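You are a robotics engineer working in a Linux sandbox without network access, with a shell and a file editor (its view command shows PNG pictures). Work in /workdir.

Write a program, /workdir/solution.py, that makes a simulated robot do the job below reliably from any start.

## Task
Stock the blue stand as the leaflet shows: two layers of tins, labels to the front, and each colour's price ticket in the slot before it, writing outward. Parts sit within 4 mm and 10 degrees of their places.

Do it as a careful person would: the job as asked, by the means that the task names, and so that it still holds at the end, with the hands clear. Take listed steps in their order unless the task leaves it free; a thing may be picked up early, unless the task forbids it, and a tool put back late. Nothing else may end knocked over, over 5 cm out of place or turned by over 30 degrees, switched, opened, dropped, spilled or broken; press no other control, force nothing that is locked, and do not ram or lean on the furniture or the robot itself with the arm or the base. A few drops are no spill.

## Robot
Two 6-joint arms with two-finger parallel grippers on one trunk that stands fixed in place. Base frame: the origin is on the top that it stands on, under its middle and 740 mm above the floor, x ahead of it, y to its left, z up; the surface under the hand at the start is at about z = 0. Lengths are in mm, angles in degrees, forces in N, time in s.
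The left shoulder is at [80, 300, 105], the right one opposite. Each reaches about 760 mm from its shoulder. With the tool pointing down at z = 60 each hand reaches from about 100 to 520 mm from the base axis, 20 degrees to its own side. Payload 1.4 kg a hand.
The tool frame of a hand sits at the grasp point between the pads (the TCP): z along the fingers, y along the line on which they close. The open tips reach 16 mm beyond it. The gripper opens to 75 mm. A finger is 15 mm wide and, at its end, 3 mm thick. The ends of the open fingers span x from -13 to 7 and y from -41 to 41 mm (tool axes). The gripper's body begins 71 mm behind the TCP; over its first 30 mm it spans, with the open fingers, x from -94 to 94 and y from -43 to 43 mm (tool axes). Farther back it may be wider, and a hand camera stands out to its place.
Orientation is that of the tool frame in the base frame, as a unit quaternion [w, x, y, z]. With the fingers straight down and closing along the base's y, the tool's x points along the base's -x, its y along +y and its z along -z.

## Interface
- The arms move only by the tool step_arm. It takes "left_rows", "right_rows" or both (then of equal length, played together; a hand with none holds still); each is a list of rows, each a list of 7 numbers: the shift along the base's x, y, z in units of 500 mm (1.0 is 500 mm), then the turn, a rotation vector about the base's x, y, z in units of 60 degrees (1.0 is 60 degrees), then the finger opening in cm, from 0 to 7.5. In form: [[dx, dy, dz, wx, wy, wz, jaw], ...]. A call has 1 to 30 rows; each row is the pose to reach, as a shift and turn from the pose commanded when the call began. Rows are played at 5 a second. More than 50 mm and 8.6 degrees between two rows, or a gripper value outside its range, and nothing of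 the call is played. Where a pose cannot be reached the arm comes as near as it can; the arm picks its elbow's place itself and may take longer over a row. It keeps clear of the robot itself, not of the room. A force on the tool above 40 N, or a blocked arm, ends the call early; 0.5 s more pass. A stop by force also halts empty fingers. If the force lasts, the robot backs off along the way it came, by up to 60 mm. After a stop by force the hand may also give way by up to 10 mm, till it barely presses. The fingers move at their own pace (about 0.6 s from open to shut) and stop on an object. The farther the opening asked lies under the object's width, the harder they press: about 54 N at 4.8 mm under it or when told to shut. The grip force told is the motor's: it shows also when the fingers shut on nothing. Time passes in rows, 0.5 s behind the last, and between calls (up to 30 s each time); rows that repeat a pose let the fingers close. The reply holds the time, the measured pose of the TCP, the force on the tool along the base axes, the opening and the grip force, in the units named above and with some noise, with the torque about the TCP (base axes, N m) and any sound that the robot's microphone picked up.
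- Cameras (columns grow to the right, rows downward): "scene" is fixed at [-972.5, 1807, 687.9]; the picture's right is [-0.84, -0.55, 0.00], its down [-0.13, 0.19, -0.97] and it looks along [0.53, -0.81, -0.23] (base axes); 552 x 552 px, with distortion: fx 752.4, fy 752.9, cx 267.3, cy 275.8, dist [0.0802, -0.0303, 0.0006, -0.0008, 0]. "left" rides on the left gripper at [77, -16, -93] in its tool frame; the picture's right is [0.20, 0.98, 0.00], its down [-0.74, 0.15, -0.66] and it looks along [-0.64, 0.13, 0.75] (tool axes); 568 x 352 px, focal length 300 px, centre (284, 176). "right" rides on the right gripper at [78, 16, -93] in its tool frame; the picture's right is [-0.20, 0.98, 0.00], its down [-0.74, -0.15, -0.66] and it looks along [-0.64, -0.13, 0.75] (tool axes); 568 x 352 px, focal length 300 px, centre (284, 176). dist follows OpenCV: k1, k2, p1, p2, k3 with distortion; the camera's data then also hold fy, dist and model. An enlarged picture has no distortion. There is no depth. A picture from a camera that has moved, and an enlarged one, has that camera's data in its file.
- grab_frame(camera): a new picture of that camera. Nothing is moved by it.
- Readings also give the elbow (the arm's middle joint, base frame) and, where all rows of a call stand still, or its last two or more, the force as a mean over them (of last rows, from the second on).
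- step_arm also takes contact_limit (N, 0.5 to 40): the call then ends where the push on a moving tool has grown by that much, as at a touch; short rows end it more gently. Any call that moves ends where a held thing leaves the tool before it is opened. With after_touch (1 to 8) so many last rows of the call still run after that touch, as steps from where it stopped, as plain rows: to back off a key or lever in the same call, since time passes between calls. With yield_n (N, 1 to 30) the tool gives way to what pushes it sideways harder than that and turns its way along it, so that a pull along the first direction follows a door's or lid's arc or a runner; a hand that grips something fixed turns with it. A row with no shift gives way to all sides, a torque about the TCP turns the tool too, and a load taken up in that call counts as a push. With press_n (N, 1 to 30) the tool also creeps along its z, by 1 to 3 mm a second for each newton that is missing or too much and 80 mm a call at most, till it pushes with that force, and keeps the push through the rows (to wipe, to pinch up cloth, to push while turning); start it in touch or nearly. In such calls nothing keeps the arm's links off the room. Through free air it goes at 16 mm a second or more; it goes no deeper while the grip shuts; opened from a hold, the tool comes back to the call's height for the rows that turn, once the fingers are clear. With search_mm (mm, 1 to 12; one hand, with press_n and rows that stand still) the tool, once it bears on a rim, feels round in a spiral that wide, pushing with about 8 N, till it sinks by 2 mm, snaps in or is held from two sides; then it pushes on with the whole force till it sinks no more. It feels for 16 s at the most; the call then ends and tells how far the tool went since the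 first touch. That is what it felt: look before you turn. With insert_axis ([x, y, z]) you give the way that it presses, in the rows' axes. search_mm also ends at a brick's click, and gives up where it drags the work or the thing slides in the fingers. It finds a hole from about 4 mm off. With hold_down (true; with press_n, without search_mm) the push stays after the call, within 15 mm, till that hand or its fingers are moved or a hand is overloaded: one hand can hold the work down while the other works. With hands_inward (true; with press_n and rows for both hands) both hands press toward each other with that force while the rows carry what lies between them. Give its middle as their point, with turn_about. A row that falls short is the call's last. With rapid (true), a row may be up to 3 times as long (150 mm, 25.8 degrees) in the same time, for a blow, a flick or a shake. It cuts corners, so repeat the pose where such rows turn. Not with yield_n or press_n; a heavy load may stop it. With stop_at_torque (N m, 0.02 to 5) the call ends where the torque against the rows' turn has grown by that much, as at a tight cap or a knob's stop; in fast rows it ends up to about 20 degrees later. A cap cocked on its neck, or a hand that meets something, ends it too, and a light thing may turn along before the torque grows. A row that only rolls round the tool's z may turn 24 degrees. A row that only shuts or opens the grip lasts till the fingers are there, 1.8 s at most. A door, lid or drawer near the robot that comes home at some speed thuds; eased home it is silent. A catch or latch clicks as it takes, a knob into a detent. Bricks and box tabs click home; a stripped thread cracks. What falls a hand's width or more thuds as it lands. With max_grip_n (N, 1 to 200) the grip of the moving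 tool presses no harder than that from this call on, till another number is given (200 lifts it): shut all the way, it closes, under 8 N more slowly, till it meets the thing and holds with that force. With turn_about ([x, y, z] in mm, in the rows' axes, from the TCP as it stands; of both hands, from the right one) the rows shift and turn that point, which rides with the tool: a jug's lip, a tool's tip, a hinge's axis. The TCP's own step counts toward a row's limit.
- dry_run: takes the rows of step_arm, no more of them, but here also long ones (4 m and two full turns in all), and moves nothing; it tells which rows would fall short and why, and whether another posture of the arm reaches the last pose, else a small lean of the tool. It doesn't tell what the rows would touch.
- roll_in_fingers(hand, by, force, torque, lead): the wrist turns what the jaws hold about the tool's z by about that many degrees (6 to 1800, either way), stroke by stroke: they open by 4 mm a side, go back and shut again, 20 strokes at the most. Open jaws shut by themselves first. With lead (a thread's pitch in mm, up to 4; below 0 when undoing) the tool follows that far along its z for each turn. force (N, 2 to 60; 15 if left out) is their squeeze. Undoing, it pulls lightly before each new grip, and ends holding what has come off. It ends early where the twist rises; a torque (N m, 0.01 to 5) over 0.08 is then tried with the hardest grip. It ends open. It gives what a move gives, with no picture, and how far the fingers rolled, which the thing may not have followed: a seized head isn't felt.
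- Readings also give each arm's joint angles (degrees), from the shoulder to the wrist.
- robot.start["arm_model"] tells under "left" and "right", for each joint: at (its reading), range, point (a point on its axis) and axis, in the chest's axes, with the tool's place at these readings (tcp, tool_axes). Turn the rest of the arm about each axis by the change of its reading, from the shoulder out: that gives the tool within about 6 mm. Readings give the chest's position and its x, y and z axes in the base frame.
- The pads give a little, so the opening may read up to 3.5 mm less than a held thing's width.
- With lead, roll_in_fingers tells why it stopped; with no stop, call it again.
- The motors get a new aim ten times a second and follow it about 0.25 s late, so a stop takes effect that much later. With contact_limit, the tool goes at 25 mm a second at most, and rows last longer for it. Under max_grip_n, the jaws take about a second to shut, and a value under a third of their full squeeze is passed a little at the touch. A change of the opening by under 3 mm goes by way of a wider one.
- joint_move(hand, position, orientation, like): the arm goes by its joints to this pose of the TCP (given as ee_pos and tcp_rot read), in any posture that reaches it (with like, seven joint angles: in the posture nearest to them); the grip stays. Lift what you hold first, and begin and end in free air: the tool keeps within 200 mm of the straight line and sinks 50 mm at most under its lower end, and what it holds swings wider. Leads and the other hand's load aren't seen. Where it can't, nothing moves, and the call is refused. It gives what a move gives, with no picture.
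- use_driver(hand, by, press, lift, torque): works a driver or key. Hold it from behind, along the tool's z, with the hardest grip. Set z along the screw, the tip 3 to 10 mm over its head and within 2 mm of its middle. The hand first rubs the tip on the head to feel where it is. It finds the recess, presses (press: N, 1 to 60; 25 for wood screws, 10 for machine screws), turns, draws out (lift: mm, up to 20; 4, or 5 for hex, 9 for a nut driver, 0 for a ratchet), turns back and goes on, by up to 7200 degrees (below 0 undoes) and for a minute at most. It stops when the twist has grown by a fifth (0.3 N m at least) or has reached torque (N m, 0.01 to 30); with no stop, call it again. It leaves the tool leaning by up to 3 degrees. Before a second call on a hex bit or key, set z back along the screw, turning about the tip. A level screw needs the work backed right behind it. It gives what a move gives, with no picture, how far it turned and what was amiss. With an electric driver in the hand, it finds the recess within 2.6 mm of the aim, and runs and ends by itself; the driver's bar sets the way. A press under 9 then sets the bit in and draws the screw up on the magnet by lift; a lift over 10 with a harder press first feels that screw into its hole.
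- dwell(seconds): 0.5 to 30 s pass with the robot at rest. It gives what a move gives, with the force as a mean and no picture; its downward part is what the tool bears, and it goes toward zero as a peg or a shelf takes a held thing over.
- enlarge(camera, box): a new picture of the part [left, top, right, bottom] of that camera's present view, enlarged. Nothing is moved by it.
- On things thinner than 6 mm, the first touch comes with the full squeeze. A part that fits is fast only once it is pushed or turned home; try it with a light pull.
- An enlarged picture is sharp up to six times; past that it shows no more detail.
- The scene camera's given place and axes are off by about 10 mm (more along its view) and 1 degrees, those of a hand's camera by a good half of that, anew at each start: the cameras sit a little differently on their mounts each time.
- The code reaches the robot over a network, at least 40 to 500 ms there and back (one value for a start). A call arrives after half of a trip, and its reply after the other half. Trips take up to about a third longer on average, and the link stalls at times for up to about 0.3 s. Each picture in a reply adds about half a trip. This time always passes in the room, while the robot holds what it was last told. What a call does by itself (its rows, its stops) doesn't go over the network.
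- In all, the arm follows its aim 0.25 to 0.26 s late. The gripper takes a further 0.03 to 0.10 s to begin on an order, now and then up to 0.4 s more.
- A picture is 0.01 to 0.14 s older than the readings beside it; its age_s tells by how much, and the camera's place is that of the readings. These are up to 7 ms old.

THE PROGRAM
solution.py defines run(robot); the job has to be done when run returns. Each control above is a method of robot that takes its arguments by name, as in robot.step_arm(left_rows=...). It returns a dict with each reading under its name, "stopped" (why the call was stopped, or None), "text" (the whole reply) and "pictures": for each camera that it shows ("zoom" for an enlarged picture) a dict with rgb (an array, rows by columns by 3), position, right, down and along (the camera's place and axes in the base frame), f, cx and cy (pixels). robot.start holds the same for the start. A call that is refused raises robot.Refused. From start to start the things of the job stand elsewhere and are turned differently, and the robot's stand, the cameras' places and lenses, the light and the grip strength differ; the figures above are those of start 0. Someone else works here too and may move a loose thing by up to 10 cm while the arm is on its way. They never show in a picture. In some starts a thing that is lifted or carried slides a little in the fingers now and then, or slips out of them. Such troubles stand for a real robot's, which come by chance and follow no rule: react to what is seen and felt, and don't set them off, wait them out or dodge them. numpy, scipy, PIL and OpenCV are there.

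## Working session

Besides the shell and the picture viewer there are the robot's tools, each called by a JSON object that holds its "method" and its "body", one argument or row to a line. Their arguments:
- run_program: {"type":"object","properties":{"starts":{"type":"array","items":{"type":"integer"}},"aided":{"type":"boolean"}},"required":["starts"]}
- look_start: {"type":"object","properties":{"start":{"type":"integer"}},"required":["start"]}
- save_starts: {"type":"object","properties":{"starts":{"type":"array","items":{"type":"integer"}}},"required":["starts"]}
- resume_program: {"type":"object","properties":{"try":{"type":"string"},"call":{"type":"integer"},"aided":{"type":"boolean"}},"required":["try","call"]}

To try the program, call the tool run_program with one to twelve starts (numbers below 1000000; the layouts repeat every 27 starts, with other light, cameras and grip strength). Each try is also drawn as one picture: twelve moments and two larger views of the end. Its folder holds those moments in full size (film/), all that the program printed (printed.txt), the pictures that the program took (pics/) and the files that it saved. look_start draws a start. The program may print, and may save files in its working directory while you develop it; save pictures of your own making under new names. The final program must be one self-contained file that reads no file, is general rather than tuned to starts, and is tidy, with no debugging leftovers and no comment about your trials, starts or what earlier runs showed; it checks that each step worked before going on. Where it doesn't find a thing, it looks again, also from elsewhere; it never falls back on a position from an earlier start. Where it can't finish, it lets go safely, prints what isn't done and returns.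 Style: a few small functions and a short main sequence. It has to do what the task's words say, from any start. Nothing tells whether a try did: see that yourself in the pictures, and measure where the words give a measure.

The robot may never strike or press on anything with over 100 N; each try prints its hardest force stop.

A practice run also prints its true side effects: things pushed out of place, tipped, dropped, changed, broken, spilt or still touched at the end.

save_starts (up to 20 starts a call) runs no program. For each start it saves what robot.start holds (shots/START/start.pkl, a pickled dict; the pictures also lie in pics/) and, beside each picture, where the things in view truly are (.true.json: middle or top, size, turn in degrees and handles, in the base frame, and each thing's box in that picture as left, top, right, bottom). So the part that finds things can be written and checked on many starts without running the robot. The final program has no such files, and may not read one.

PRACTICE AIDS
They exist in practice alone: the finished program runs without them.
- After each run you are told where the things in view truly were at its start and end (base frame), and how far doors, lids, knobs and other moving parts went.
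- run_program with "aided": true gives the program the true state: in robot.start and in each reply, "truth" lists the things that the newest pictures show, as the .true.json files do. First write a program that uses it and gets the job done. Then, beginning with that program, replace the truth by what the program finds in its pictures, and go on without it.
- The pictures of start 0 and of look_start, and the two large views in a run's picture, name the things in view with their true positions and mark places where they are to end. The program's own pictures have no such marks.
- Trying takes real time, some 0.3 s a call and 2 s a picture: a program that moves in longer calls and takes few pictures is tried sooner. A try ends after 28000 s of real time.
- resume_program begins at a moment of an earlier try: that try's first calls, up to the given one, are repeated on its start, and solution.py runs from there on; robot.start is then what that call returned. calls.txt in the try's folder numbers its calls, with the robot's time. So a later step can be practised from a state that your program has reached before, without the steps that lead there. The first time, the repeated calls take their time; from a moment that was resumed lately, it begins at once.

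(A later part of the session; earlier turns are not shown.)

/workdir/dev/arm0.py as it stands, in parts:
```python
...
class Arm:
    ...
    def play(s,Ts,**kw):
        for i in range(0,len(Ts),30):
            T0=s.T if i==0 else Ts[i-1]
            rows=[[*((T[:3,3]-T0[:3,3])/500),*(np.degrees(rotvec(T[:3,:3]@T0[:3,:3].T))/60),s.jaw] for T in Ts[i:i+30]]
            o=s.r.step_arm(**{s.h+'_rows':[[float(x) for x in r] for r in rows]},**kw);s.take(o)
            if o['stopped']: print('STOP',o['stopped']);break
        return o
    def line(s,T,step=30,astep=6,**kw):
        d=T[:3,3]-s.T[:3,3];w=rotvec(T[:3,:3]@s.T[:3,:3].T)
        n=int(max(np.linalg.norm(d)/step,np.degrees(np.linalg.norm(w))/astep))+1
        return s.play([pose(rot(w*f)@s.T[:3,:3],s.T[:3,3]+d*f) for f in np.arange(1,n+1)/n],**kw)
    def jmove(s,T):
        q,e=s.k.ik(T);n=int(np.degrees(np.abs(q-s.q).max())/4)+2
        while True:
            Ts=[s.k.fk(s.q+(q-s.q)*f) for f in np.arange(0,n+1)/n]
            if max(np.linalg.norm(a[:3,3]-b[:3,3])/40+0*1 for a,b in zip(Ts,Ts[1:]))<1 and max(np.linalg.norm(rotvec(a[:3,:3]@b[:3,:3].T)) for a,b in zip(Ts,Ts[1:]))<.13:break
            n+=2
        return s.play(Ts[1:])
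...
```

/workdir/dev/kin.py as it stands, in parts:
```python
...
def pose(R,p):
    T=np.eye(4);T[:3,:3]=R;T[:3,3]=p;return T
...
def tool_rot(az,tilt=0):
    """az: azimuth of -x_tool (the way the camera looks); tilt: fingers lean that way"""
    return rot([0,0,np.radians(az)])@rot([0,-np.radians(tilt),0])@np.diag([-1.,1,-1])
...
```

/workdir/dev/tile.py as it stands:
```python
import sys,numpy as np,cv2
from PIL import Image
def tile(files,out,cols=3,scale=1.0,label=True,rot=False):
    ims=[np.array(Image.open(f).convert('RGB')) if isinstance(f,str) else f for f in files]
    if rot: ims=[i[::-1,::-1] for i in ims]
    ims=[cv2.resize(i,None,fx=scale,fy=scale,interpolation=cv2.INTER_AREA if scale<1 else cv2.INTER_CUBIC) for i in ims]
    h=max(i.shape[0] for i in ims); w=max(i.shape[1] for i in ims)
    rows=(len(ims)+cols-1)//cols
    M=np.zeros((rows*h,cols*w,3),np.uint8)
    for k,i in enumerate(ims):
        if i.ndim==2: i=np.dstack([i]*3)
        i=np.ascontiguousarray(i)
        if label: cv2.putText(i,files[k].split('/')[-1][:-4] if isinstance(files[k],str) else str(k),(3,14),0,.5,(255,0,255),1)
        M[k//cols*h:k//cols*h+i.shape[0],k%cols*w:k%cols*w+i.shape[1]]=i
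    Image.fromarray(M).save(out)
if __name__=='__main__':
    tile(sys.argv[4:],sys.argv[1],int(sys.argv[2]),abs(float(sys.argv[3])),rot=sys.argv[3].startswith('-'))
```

View /workdir/dev/a.png

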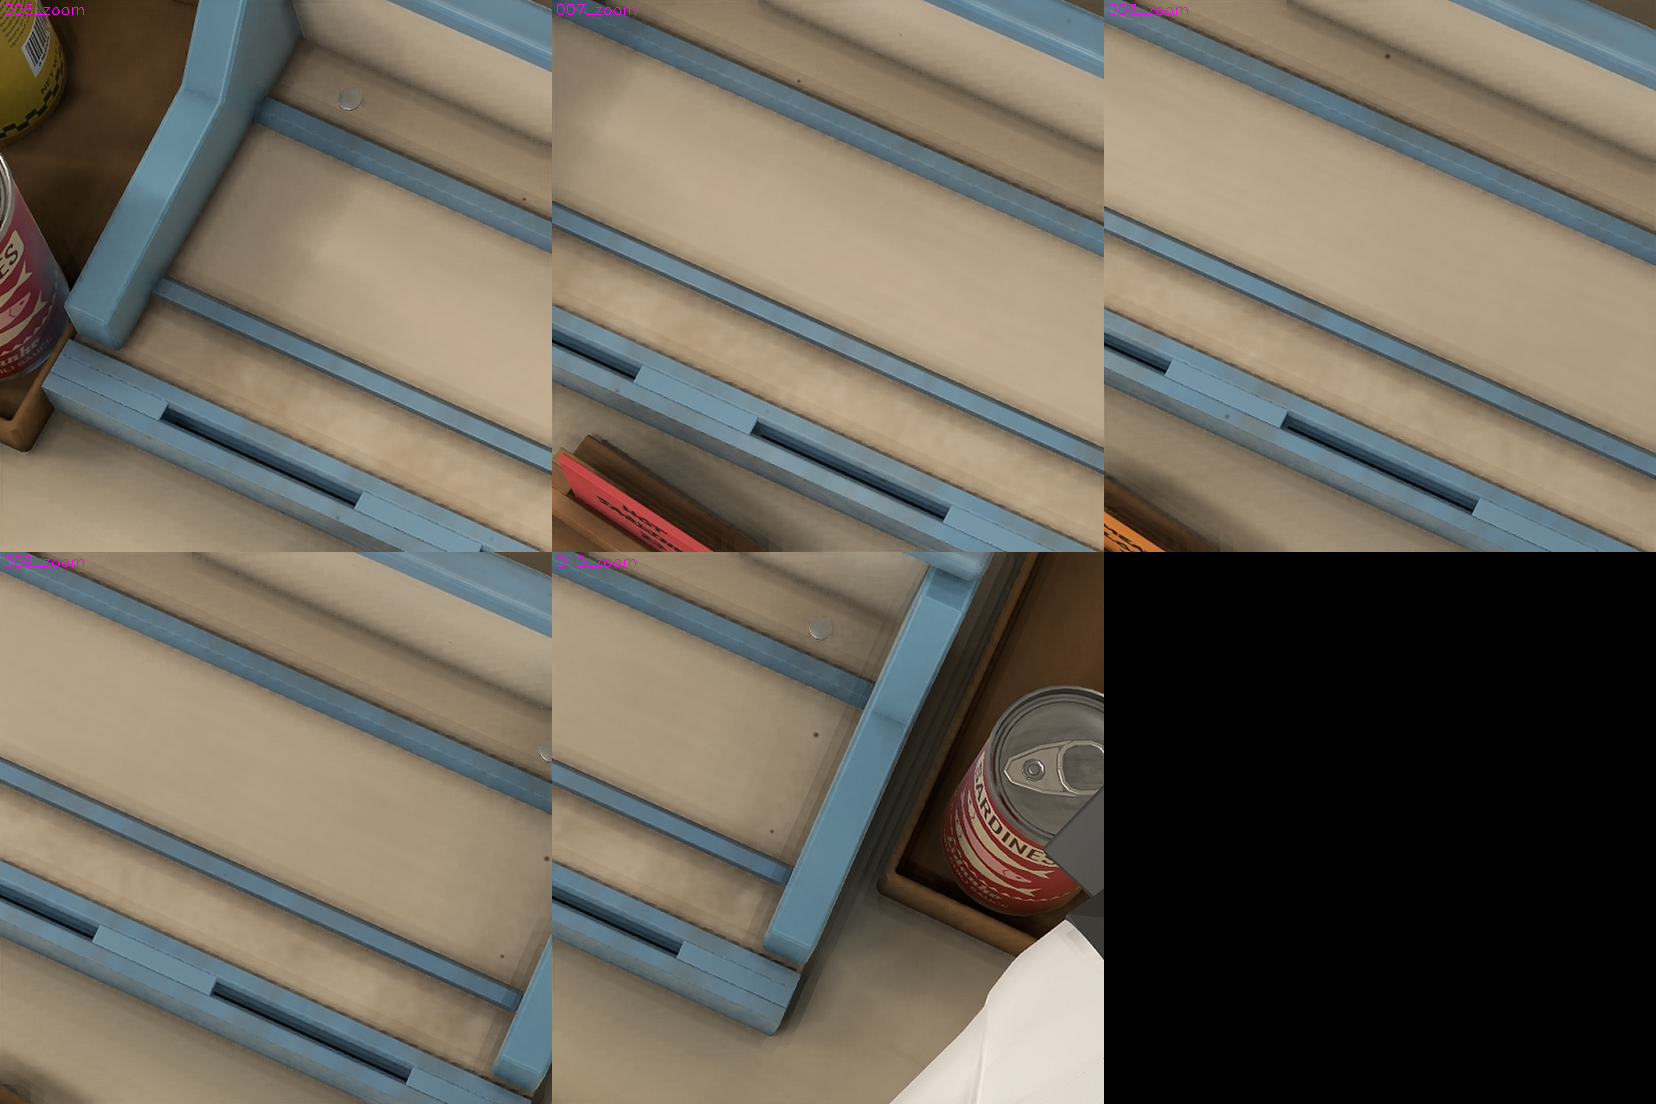

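View /workdir/dev/c.png

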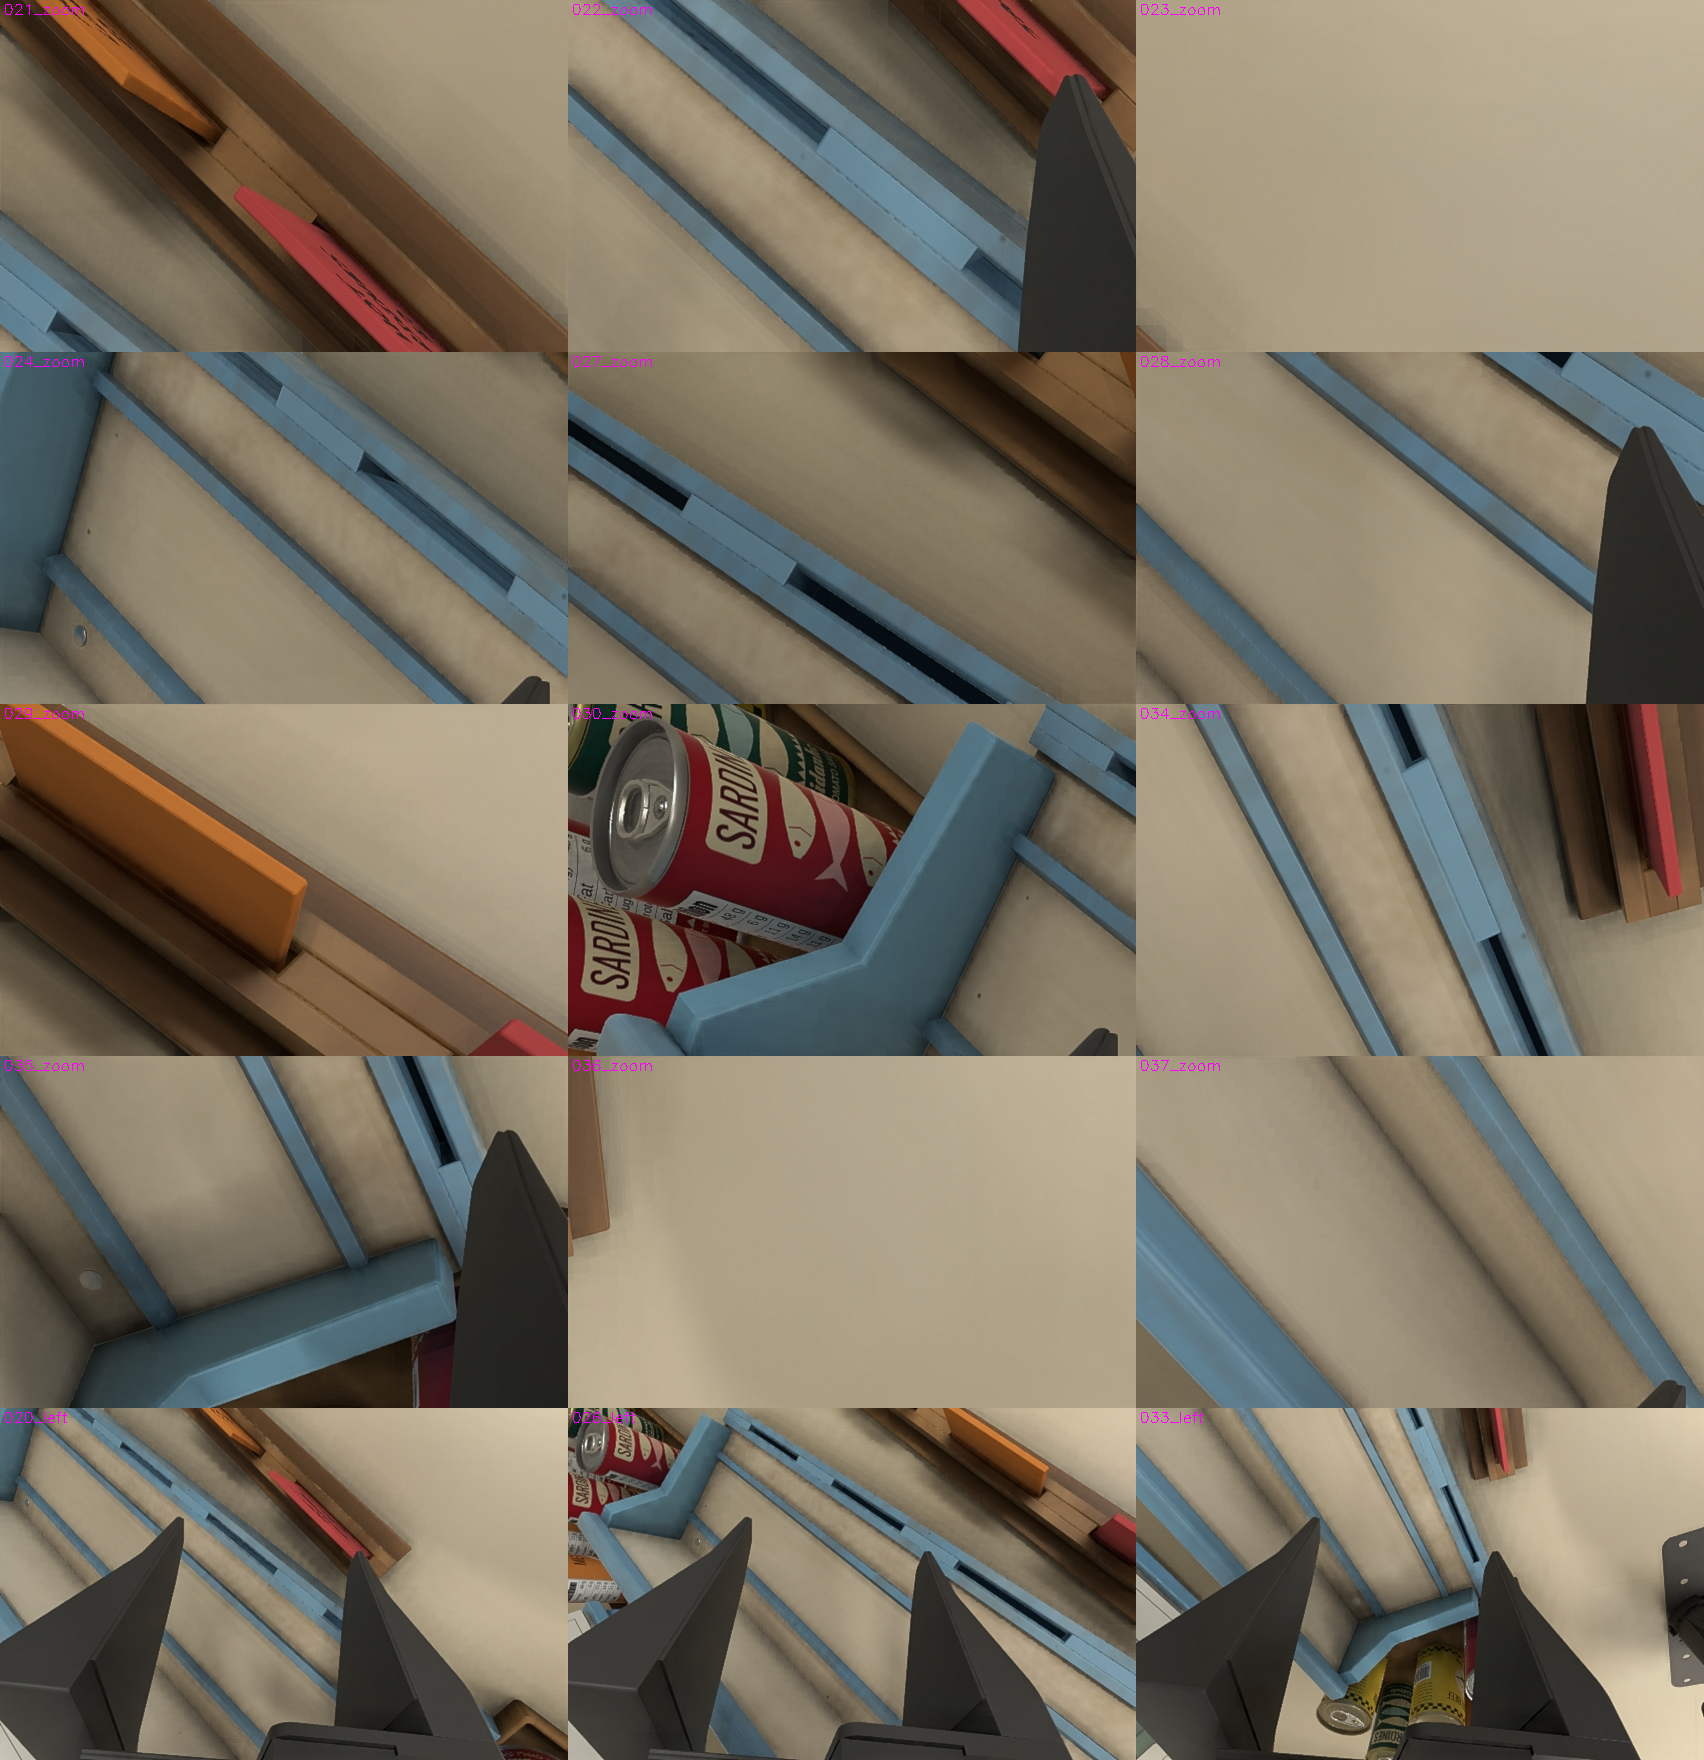

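View /workdir/dev/b.png

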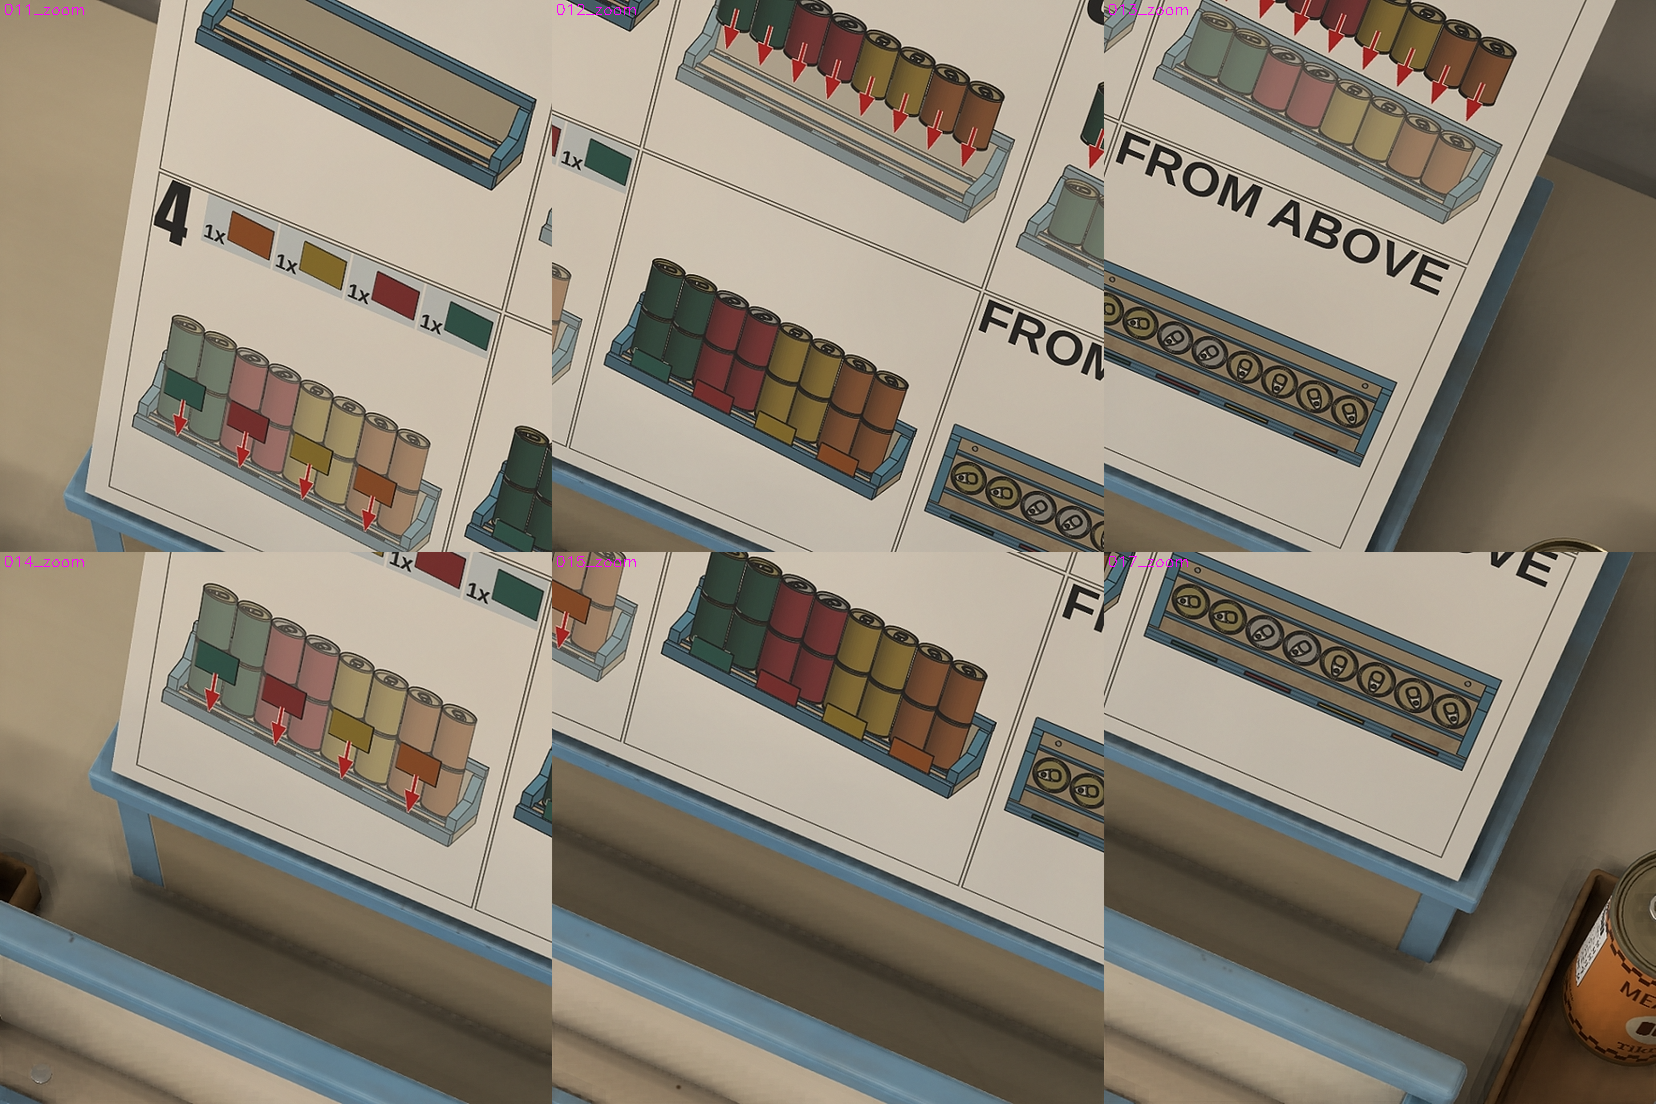

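```bash
cd /workdir; cat > dev/util.py <<'E'
import json,glob,numpy as np,cv2,sys,os,pickle
from PIL import Image
sys.path.insert(0,'/workdir/dev')
from tile import tile
np.set_printoptions(precision=2,suppress=True,linewidth=200)
def load(f):
    f=f.replace('.png','').replace('.json','')
    p=json.load(open(f+'.json'))
    p={k:(np.array(v) if isinstance(v,list) else v) for k,v in p.items()}
    p['rgb']=np.array(Image.open(f+'.png').convert('RGB'));return p
def proj(p,X):
    d=np.array(X,float)-p['position'];z=d@p['along']
    return np.stack([p['cx']+p['f']*(d@p['right'])/z,p['cy']+p['f']*(d@p['down'])/z],-1)
def ray(p,u,v):
    return p['along']+(u-p['cx'])/p['f']*p['right']+(v-p['cy'])/p['f']*p['down']
def onz(p,u,v,z):
    d=ray(p,u,v);return p['position']+d*(z-p['position'][2])/d[2]
def tri(obs):
    A=np.zeros((3,3));b=np.zeros(3)
    for p,u,v in obs:
        d=ray(p,u,v);d/=np.linalg.norm(d);M=np.eye(3)-np.outer(d,d);A+=M;b+=M@p['position']
    return np.linalg.solve(A,b)
def save(im,f): Image.fromarray(np.ascontiguousarray(im)).save(f)
E
python3 - <<'E'
import sys;sys.path.insert(0,'dev')
from util import *
d='runs/006_start4/pics/'
p=load(d+'006_zoom');
for n,u,v in (('rail FL',43,384),('rail BL',71,339),('slot1 l f',160,418),('slot1 l b',168,400),('slot1 r f',354,508),('slot1 r b',363,490),('strip1 L',157,284),('strip2 L',262,104),('screw',349,99),('wall foot',300,37)): print(n,onz(p,u,v,14))
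p=load(d+'007_zoom');
for n,u,v in (('slot1 r',638-552,375),('slot2 l',755-552,425),('slot2 r',947-552,514)): print(n,onz(p,u,v,14))
p=load(d+'009_zoom');
for n,u,v in (('slot3 r',96,933-552),('slot4 l',213,986-552),('slot4 r',409,1076-552)): print(n,onz(p,u,v,14))
p=load(d+'010_zoom');
for n,u,v in (('slot4 r',680-552,950-552),('rail BR',801-552,973-552),('rail FR',780-552,1020-552),('screw',820-552,629-552),('s1',785-552,872-552),('s2',870-552,690-552)): print(n,onz(p,u,v,14))
# leaflet drawing
p=load(d+'017_zoom')
im=cv2.resize(p['rgb'][0:240,20:420],None,fx=4,fy=4,interpolation=cv2.INTER_CUBIC);save(im,'dev/a.png')
E
```

```text
rail FL [228.54 211.39  14.  ]
rail BL [245.67 210.75  14.  ]
slot1 l f [233.97 172.33  14.  ]
slot1 l b [240.37 172.94  14.  ]
slot1 r f [232.98 102.86  14.  ]
slot1 r b [239.47 103.07  14.  ]
strip1 L [273.71 194.97  14.  ]
strip2 L [343.32 194.14  14.  ]
screw [356.71 169.41  14.  ]
wall foot [369.63 194.15  14.  ]
slot1 r [235.38 102.39  14.  ]
slot2 l [236.05  60.38  14.  ]
slot2 r [235.07  -8.82  14.  ]
slot3 r [ 234.67 -119.81   14.  ]
slot4 l [ 234.44 -161.48   14.  ]
slot4 r [ 233.7  -230.61   14.  ]
slot4 r [ 233.72 -230.64   14.  ]
rail BR [ 243.14 -269.13   14.  ]
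rail FR [ 226.06 -268.96   14.  ]
screw [ 353.59 -229.73   14.  ]
s1 [ 271.95 -251.41   14.  ]
s2 [ 340.94 -252.91   14.  ]
```

View /workdir/dev/a.png

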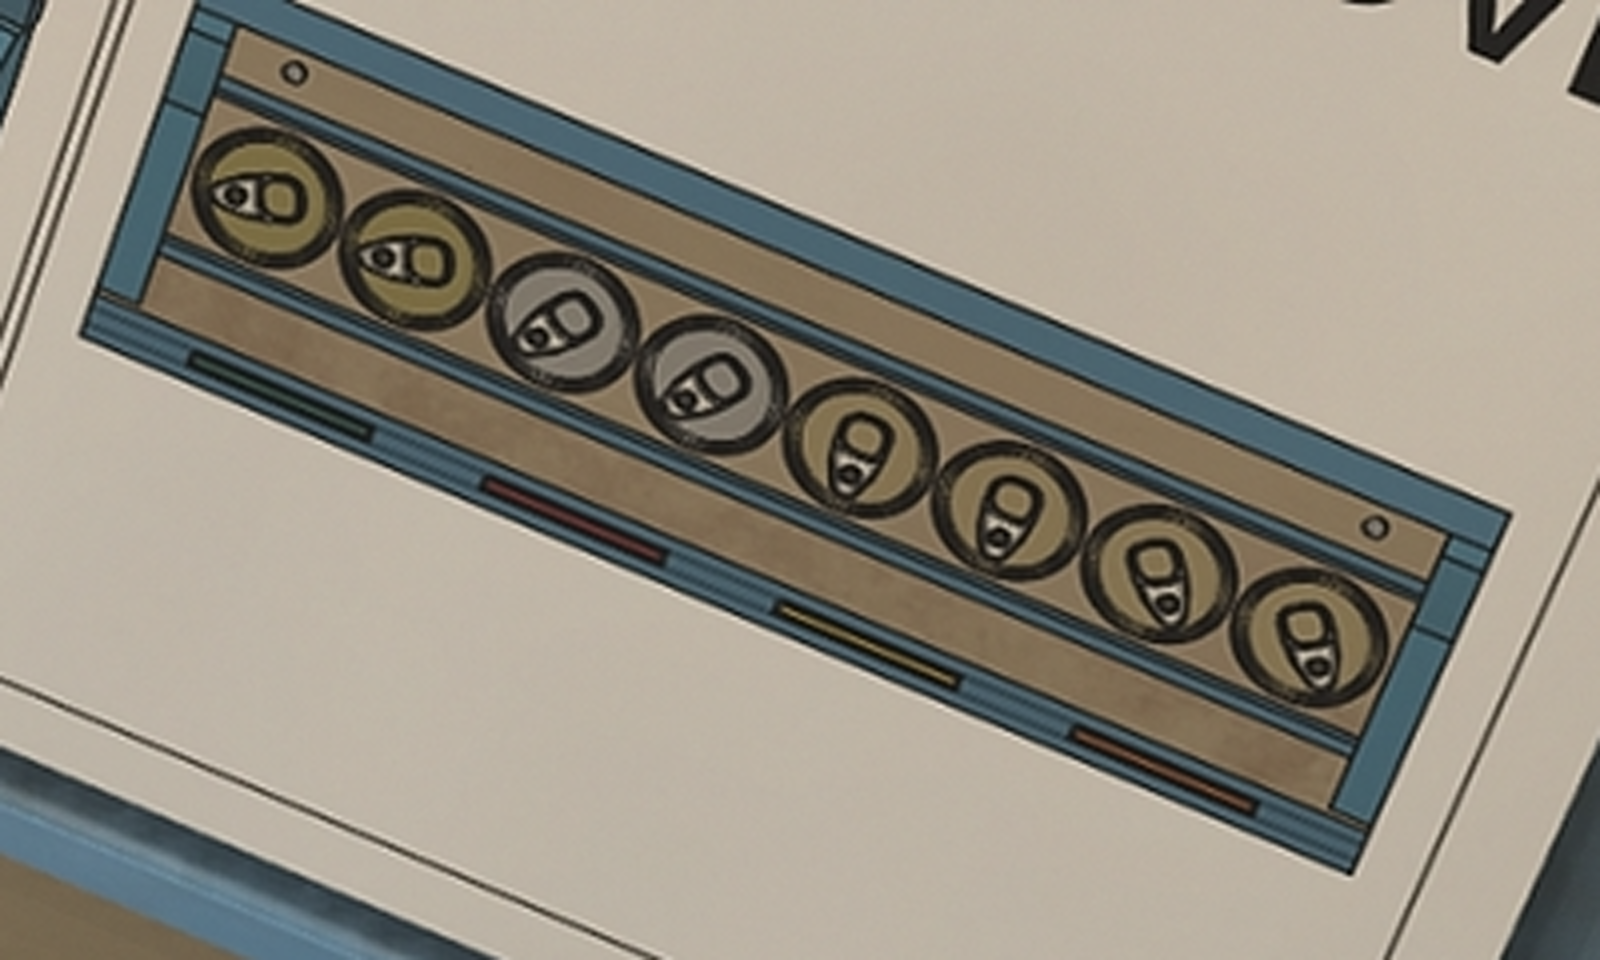

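```bash
cd /workdir; cat > dev/e3.py <<'E'
def proj(p, X):
    d=np.array(X)-p['position']
    z=d@p['along']
    return np.array([p['cx']+p['f']*(d@p['right'])/z, p['cy']+p['f']*(d@p['down'])/z])
def zoom(robot,X,r):
    p=robot.start['pictures']['scene']
    c=proj(p,X); s=r*p['f']/np.linalg.norm(np.array(X)-p['position'])
    box=[int(max(0,c[0]-s)),int(max(0,c[1]-s)),int(min(551,c[0]+s)),int(min(551,c[1]+s))]
    return robot.enlarge(camera='scene',box=box)
def snap(robot,A,tag):
    o=robot.grab_frame(camera=A.h)
    t=o.get('truth',[])
    if isinstance(t,dict): t=t['things']
    t=sorted(t,key=lambda a:np.linalg.norm(np.array(a['centre'])-A.T[:3,3]))[:1]
    print(tag,A.T[:3,3],A.T[:3,2],A.o[A.h+'_finger_gap'],A.o[A.h+'_gripper_force'],A.o[A.h+'_ft_force'],t)
def run(robot):
    L=Arm(robot,'left');R=Arm(robot,'right')
    for A in (L,R):
        T=pose(tool_rot(0,25),A.T[:3,3]+[-30,0,70]);o=A.line(T)
    A=L
    for (x,y,az),tilt,(px,py,pz) in (((322,266,-97),20,(308,-1,14)),((397,391,-84),20,(308,55,14)),((398,225,-125),15,(308,55,102))):
        Rm=tool_rot(az,tilt)
        A.jmove(pose(Rm,[x,y,150]));snap(robot,A,'above')
        A.line(pose(Rm,[x,y,110]));snap(robot,A,'near')
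        A.line(pose(Rm,[x,y,72]),step=10);A.line(pose(Rm,[x,y,72]));snap(robot,A,'around')
        A.jaw=0;A.play([A.T]*3);snap(robot,A,'shut')
        A.line(pose(Rm,[x,y,185]));snap(robot,A,'lifted')
        Rm=tool_rot(-90,tilt)
        A.jmove(pose(Rm,[px,py+10,max(185,pz+68+25)]));snap(robot,A,'carried')
        A.line(pose(Rm,[px,py+10,pz+68+15]));snap(robot,A,'hover')
        zoom(robot,[px,py,pz+50],120)
        o=A.line(pose(Rm,[px,py+3,pz+68-10]),step=4,contact_limit=6);print(o['text']);snap(robot,A,'down')
        A.jaw=7.5;A.play([A.T]*3);snap(robot,A,'open')
        A.line(pose(Rm,A.T[:3,3]+[0,10,40]));snap(robot,A,'away')
E
cat dev/kin.py dev/arm0.py dev/e3.py > solution.py
```

```text
(no output)
```

{"method": "run_program", "body": {
  "starts": [4],
  "aided": true
}}

```text
start 4: the program ran to its end; ended at 66 s after 68 calls; force stops 0; side effects: none; picture: runs/007_start4/film.png
truly, at the start (base frame, mm): sardine tin middle [323.0, -421.0, 48.0], turned -126.0 degrees; sardine tin middle [249.0, 390.0, 48.0], turned -65.0 degrees; sardine tin middle [470.0, -507.0, 48.0], turned -112.0 degrees; sardine tin middle [395.0, 309.0, 48.0], turned -29.0 degrees; price ticket middle [161.0, -147.0, 29.0], turned -99.0 degrees; chili sardine tin middle [399.0, -380.0, 48.0], turned -113.0 degrees; chili sardine tin middle [325.0, -338.0, 48.0], turned -118.0 degrees; chili sardine tin middle [397.0, -464.0, 48.0], turned -21.0 degrees; chili sardine tin middle [249.0, 225.0, 48.0], turned -43.0 degrees; price ticket middle [191.0, 50.0, 29.0], turned -99.0 degrees; corned beef tin middle [398.0, 225.0, 48.0], turned -149.0 degrees; corned beef tin middle [322.0, -503.0, 48.0], turned -111.0 degrees; corned beef tin middle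 [322.0, 266.0, 48.0], turned -97.0 degrees; corned beef tin middle [397.0, 391.0, 48.0], turned -84.0 degrees; price ticket middle [146.0, -245.0, 29.0], turned -99.0 degrees; meat loaf tin middle [473.0, -339.0, 48.0], turned -57.0 degrees
truly, at the end (base frame, mm): sardine tin middle [323.0, -421.0, 48.0], turned -126.0 degrees; sardine tin middle [249.0, 390.0, 48.0], turned -65.0 degrees; sardine tin middle [470.0, -507.0, 48.0], turned -112.0 degrees; sardine tin middle [316.0, 277.0, 31.0], turned -73.0 degrees; price ticket middle [161.0, -147.0, 29.0], turned -99.0 degrees; chili sardine tin middle [399.0, -380.0, 48.0], turned -113.0 degrees; chili sardine tin middle [325.0, -338.0, 48.0], turned -118.0 degrees; chili sardine tin middle [397.0, -464.0, 48.0], turned -21.0 degrees; chili sardine tin middle [249.0, 225.0, 48.0], turned -43.0 degrees; price ticket middle [191.0, 50.0, 29.0], turned -99.0 degrees; corned beef tin middle [392.0, 250.0, 31.0], turned 171.0 degrees; corned beef tin middle [322.0, -503.0, 48.0], turned -111.0 degrees; corned beef tin middle [308.0, 15.0, 62.0], turned -90.0 degrees; corned beef tin middle [312.0, 122.0, 62.0], turned -72.0 degrees; price ticket middle [146.0, -245.0, 29.0], turned -99.0 degrees; meat loaf tin middle [473.0, -339.0, 48.0], turned -57.0 degrees
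in', 'centre': [392.0, 250.0, 30.0], 'size': [54.0, 54.0, 88.0], 'yaw': 171.0, 'tilt': 90, 'foot_top_z': [-7.0, 68.0]}]
lifted [393.3 225.  125.1] [-0.18 -0.21 -0.96] 0.0 38.1 [-2.0, 0.4, -2.1] [{'name': 'corned beef tin', 'centre': [392.0, 250.0, 31.0], 'size': [54.0, 54.0, 88.0], 'yaw': 171.0, 'tilt': 90, 'foot_top_z': [-7.0, 68.0]}]
carried [306.2  64.9 192.3] [-0.01 -0.25 -0.97] 0.0 38.1 [-2.2, 2.7, -5.6] [{'name': 'corned beef tin', 'centre': [308.0, 15.0, 62.0], 'size': [54.0, 54.0, 88.0], 'yaw': -90.0, 'tilt': 0, 'foot_top_z': [18.0, 106.0]}]
hover [307.   64.7 186.7] [ 0.   -0.26 -0.96] 0.0 37.8 [5.3, -3.3, 4.1] [{'name': 'corned beef tin', 'centre': [308.0, 15.0, 62.0], 'size': [54.0, 54.0, 88.0], 'yaw': -90.0, 'tilt': 0, 'foot_top_z': [18.0, 106.0]}]
STOP stopped in row 3 (left hand): the force on the tool changed by as much as was asked; the commanded pose now lies on the row's line, as far along as the tool got
t: 63.2
left_ee_pos: [307.7, 64.3, 183.8]
left_tcp_rot: [0.096, 0.702, 0.699, -0.094]
left_ft_force: [-0.2, 1.0, -0.6]
left_wrist_torque: [-0.03, 0.02, 0.01]
left_finger_gap: 0.0
left_gripper_force: 38.1
left_joint angles: [43.4, 13.8, 0.0, 74.5, 80.8, 78.9, -45.8]
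left_elbow: [119.9, 242.7, 361.5]
right_ee_pos: [369.3, -296.9, 188.7]
right_tcp_rot: [0.215, 0.0, 0.977, 0.0]
right_ft_force: [-0.1, -0.5, 0.6]
right_wrist_torque: [0.01, 0.02, -0.01]
right_finger_gap: 75.1
right_gripper_force: 0.0
right_joint angles: [0.6, -3.8, 0.0, 94.5, 64.4, 90.2, 0.5]
right_elbow: [61.6, -300.5, 367.7]
left joints allow a turn about the tool's z of: [70.0, -170.0]
chest position: [0.0, -0.2, 105.0]
chest axes: [[1.0, 0.0, 0.0], [0.0, 1.0, 0.0], [0.0, 0.0, 1.0]]
stopped in row 3 (left hand): the force on the tool changed by as much as was asked; the commanded pose now lies on the row's line, as far along as the tool got
down [307.7  64.3 183.8] [ 0.   -0.27 -0.96] 0.0 38.1 [-0.2, 1.0, -0.6] [{'name': 'corned beef tin', 'centre': [308.0, 15.0, 62.0], 'size': [54.0, 54.0, 88.0], 'yaw': -90.0, 'tilt': 0, 'foot_top_z': [18.0, 106.0]}]
open [309.   64.7 185.2] [ 0.01 -0.27 -0.96] 74.6 0.0 [-0.8, 0.3, -0.9] [{'name': 'corned beef tin', 'centre': [308.0, 15.0, 62.0], 'size': [54.0, 54.0, 88.0], 'yaw': -90.0, 'tilt': 0, 'foot_top_z': [18.0, 106.0]}]
away [308.7  71.1 211.4] [ 0.01 -0.27 -0.96] 74.6 0.0 [-2.1, 2.2, -1.4] [{'name': 'corned beef tin', 'centre': [312.0, 122.0, 62.0], 'size': [54.0, 54.0, 88.0], 'yaw': -72.0, 'tilt': 0, 'foot_top_z': [18.0, 106.0]}]
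```

```bash
cd /workdir; d=$(ls -d runs/*|tail -1); echo $d; grep -v -e right_ -e chest -e elbow $d/printed.txt | sed "s/'size': \[54.0, 54.0, 88.0\], //"; f=($d/pics/*left.png); python3 dev/tile.py dev/a.png 3 -1 ${f[@]:1:10} ${f[@]:26:5}
```

```text
runs/007_start4
above [323.9 267.4 151. ] [-0.04 -0.34 -0.94] 75.0 0.0 [-0.7, 0.3, -1.9] [{'name': 'corned beef tin', 'centre': [322.0, 266.0, 48.0], 'yaw': -97.0, 'tilt': 0, 'foot_top_z': [4.0, 91.0]}]
near [321.  265.8 110.2] [-0.05 -0.34 -0.94] 75.0 0.1 [1.8, 0.6, 2.2] [{'name': 'corned beef tin', 'centre': [322.0, 266.0, 48.0], 'yaw': -97.0, 'tilt': 0, 'foot_top_z': [4.0, 91.0]}]
around [321.5 266.4  71.5] [-0.05 -0.34 -0.94] 75.0 0.0 [-0.6, -0.4, -0.3] [{'name': 'corned beef tin', 'centre': [322.0, 266.0, 48.0], 'yaw': -97.0, 'tilt': 0, 'foot_top_z': [4.0, 91.0]}]
shut [322.1 265.7  71.3] [-0.04 -0.34 -0.94] 53.3 54.2 [-0.9, -0.4, 0.0] [{'name': 'corned beef tin', 'centre': [320.0, 267.0, 48.0], 'yaw': -97.0, 'tilt': 0, 'foot_top_z': [4.0, 91.0]}]
lifted [323.4 265.9 167.9] [-0.04 -0.34 -0.94] 53.2 54.3 [5.5, 1.6, 1.8] [{'name': 'corned beef tin', 'centre': [321.0, 267.0, 144.0], 'yaw': -97.0, 'tilt': 0, 'foot_top_z': [100.0, 188.0]}]
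carried [307.6   9.4 185.5] [-0.01 -0.33 -0.94] 53.2 54.0 [3.6, -3.8, 1.6] [{'name': 'corned beef tin', 'centre': [308.0, 19.0, 157.0], 'yaw': -90.0, 'tilt': 4, 'foot_top_z': [112.0, 203.0]}]
hover [304.4   7.6  95.6] [-0.   -0.34 -0.94] 53.2 53.7 [2.3, -1.6, 0.9] [{'name': 'corned beef tin', 'centre': [306.0, 20.0, 67.0], 'yaw': -90.0, 'tilt': 3, 'foot_top_z': [22.0, 112.0]}]
STOP stopped in row 4 (left hand): the force on the tool changed by as much as was asked; the commanded pose now lies on the row's line, as far along as the tool got
t: 22.3
left_ee_pos: [305.1, 7.2, 91.7]
left_tcp_rot: [0.123, 0.697, 0.696, -0.122]
left_ft_force: [0.1, 0.7, 0.3]
left_wrist_torque: [-0.02, -0.01, 0.0]
left_finger_gap: 53.2
left_gripper_force: 53.9
left_joint angles: [48.6, 17.5, 0.0, 91.4, 55.9, 77.0, -39.7]
left joints allow a turn about the tool's z of: [80.0, -160.0]
stopped in row 4 (left hand): the force on the tool changed by as much as was asked; the commanded pose now lies on the row's line, as far along as the tool got
down [305.1   7.2  91.7] [ 0.   -0.34 -0.94] 53.2 53.9 [0.1, 0.7, 0.3] [{'name': 'corned beef tin', 'centre': [307.0, 19.0, 63.0], 'yaw': -90.0, 'tilt': 3, 'foot_top_z': [18.0, 108.0]}]
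open [305.4   7.4  91.7] [ 0.   -0.34 -0.94] 74.7 0.1 [0.3, -0.1, -0.1] [{'name': 'corned beef tin', 'centre': [308.0, 21.0, 62.0], 'yaw': -90.0, 'tilt': 0, 'foot_top_z': [18.0, 106.0]}]
away [304.   16.5 127.1] [ 0.   -0.33 -0.94] 74.7 0.1 [0.9, 0.0, -1.0] [{'name': 'corned beef tin', 'centre': [308.0, 21.0, 62.0], 'yaw': -90.0, 'tilt': 0, 'foot_top_z': [18.0, 106.0]}]
above [409.9 383.2 152.4] [ 0.07 -0.32 -0.94] 74.7 0.1 [-3.4, -1.2, -2.1] [{'name': 'corned beef tin', 'centre': [397.0, 391.0, 48.0], 'yaw': -84.0, 'tilt': 0, 'foot_top_z': [4.0, 91.0]}]
near [394.5 390.8 108.3] [ 0.03 -0.35 -0.94] 74.7 0.0 [5.3, 2.1, 1.9] [{'name': 'corned beef tin', 'centre': [397.0, 391.0, 48.0], 'yaw': -84.0, 'tilt': 0, 'foot_top_z': [4.0, 91.0]}]
around [396.8 390.3  70.9] [ 0.04 -0.34 -0.94] 74.7 0.1 [2.1, 0.9, 1.0] [{'name': 'corned beef tin', 'centre': [397.0, 391.0, 48.0], 'yaw': -84.0, 'tilt': 0, 'foot_top_z': [4.0, 91.0]}]
shut [396.7 391.7  70.8] [ 0.04 -0.34 -0.94] 52.9 55.1 [4.5, 0.8, 0.2] [{'name': 'corned beef tin', 'centre': [395.0, 391.0, 48.0], 'yaw': -84.0, 'tilt': 0, 'foot_top_z': [4.0, 91.0]}]
lifted [397.6 389.7 140.1] [ 0.04 -0.34 -0.94] 52.9 55.6 [-5.3, -2.6, -5.7] [{'name': 'corned beef tin', 'centre': [397.0, 391.0, 117.0], 'yaw': -84.0, 'tilt': 0, 'foot_top_z': [73.0, 161.0]}]
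carried [307.   67.8 181.4] [-0.02 -0.32 -0.95] 52.9 53.2 [2.8, -1.1, -1.5] [{'name': 'corned beef tin', 'centre': [307.0, 88.0, 156.0], 'yaw': -97.0, 'tilt': 27, 'foot_top_z': [103.0, 209.0]}]
hover [307.9  62.5  97.1] [ 0.   -0.35 -0.94] 52.9 53.1 [2.4, -1.5, 1.1] [{'name': 'corned beef tin', 'centre': [309.0, 84.0, 71.0], 'yaw': -96.0, 'tilt': 25, 'foot_top_z': [19.0, 123.0]}]
STOP stopped in row 3 (left hand): the force on the tool changed by as much as was asked; the commanded pose now lies on the row's line, as far along as the tool got
t: 42.6
left_ee_pos: [308.0, 62.1, 94.5]
left_tcp_rot: [0.127, 0.697, 0.695, -0.123]
left_ft_force: [1.4, -0.2, 1.5]
left_wrist_torque: [0.04, 0.05, -0.02]
left_finger_gap: 52.9
left_gripper_force: 52.7
left_joint angles: [41.8, 9.3, 0.0, 100.9, 55.7, 75.1, -46.4]
left joints allow a turn about the tool's z of: [70.0, -170.0]
stopped in row 3 (left hand): the force on the tool changed by as much as was asked; the commanded pose now lies on the row's line, as far along as the tool got
down [308.   62.1  94.5] [ 0.01 -0.35 -0.94] 52.9 52.7 [1.4, -0.2, 1.5] [{'name': 'corned beef tin', 'centre': [309.0, 84.0, 69.0], 'yaw': -96.0, 'tilt': 25, 'foot_top_z': [17.0, 121.0]}]
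open [308.4  60.9  94.5] [ 0.01 -0.35 -0.93] 74.9 0.0 [1.5, -1.2, 0.4] [{'name': 'corned beef tin', 'centre': [308.0, 15.0, 62.0], 'yaw': -90.0, 'tilt': 0, 'foot_top_z': [18.0, 106.0]}]
away [306.8  70.5 132.3] [ 0.   -0.35 -0.94] 74.9 0.0 [-1.2, -0.9, -1.2] [{'name': 'corned beef tin', 'centre': [312.0, 122.0, 62.0], 'yaw': -72.0, 'tilt': 0, 'foot_top_z': [18.0, 106.0]}]
above [414.1 220.5 152.9] [-0.07 -0.24 -0.97] 74.9 0.2 [-3.0, -1.0, -3.2] [{'name': 'corned beef tin', 'centre': [409.0, 204.0, 55.0], 'yaw': -157.0, 'tilt': 34, 'foot_top_z': [2.0, 108.0]}]
near [401.8 222.9 119.4] [-0.13 -0.22 -0.97] 74.8 0.0 [-1.7, -0.2, 3.1] [{'name': 'corned beef tin', 'centre': [411.0, 203.0, 55.0], 'yaw': -157.0, 'tilt': 35, 'foot_top_z': [3.0, 107.0]}]
around [391.1 227.4  67.5] [-0.18 -0.2  -0.96] 74.5 0.1 [-6.2, 2.3, -1.2] [{'name': 'corned beef tin', 'centre': [400.0, 243.0, 31.0], 'yaw': 177.0, 'tilt': 90, 'foot_top_z': [-5.0, 66.0]}]
shut [392.3 225.6  74.9] [-0.17 -0.21 -0.96] 0.0 38.2 [1.3, -0.5, 3.8] [{'name': 'corned beef tin', 'centre': [392.0, 250.0, 30.0], 'yaw': 171.0, 'tilt': 90, 'foot_top_z': [-7.0, 68.0]}]
lifted [393.3 225.  125.1] [-0.18 -0.21 -0.96] 0.0 38.1 [-2.0, 0.4, -2.1] [{'name': 'corned beef tin', 'centre': [392.0, 250.0, 31.0], 'yaw': 171.0, 'tilt': 90, 'foot_top_z': [-7.0, 68.0]}]
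carried [306.2  64.9 192.3] [-0.01 -0.25 -0.97] 0.0 38.1 [-2.2, 2.7, -5.6] [{'name': 'corned beef tin', 'centre': [308.0, 15.0, 62.0], 'yaw': -90.0, 'tilt': 0, 'foot_top_z': [18.0, 106.0]}]
hover [307.   64.7 186.7] [ 0.   -0.26 -0.96] 0.0 37.8 [5.3, -3.3, 4.1] [{'name': 'corned beef tin', 'centre': [308.0, 15.0, 62.0], 'yaw': -90.0, 'tilt': 0, 'foot_top_z': [18.0, 106.0]}]
STOP stopped in row 3 (left hand): the force on the tool changed by as much as was asked; the commanded pose now lies on the row's line, as far along as the tool got
t: 63.2
left_ee_pos: [307.7, 64.3, 183.8]
left_tcp_rot: [0.096, 0.702, 0.699, -0.094]
left_ft_force: [-0.2, 1.0, -0.6]
left_wrist_torque: [-0.03, 0.02, 0.01]
left_finger_gap: 0.0
left_gripper_force: 38.1
left_joint angles: [43.4, 13.8, 0.0, 74.5, 80.8, 78.9, -45.8]
left joints allow a turn about the tool's z of: [70.0, -170.0]
stopped in row 3 (left hand): the force on the tool changed by as much as was asked; the commanded pose now lies on the row's line, as far along as the tool got
down [307.7  64.3 183.8] [ 0.   -0.27 -0.96] 0.0 38.1 [-0.2, 1.0, -0.6] [{'name': 'corned beef tin', 'centre': [308.0, 15.0, 62.0], 'yaw': -90.0, 'tilt': 0, 'foot_top_z': [18.0, 106.0]}]
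open [309.   64.7 185.2] [ 0.01 -0.27 -0.96] 74.6 0.0 [-0.8, 0.3, -0.9] [{'name': 'corned beef tin', 'centre': [308.0, 15.0, 62.0], 'yaw': -90.0, 'tilt': 0, 'foot_top_z': [18.0, 106.0]}]
away [308.7  71.1 211.4] [ 0.01 -0.27 -0.96] 74.6 0.0 [-2.1, 2.2, -1.4] [{'name': 'corned beef tin', 'centre': [312.0, 122.0, 62.0], 'yaw': -72.0, 'tilt': 0, 'foot_top_z': [18.0, 106.0]}]
```

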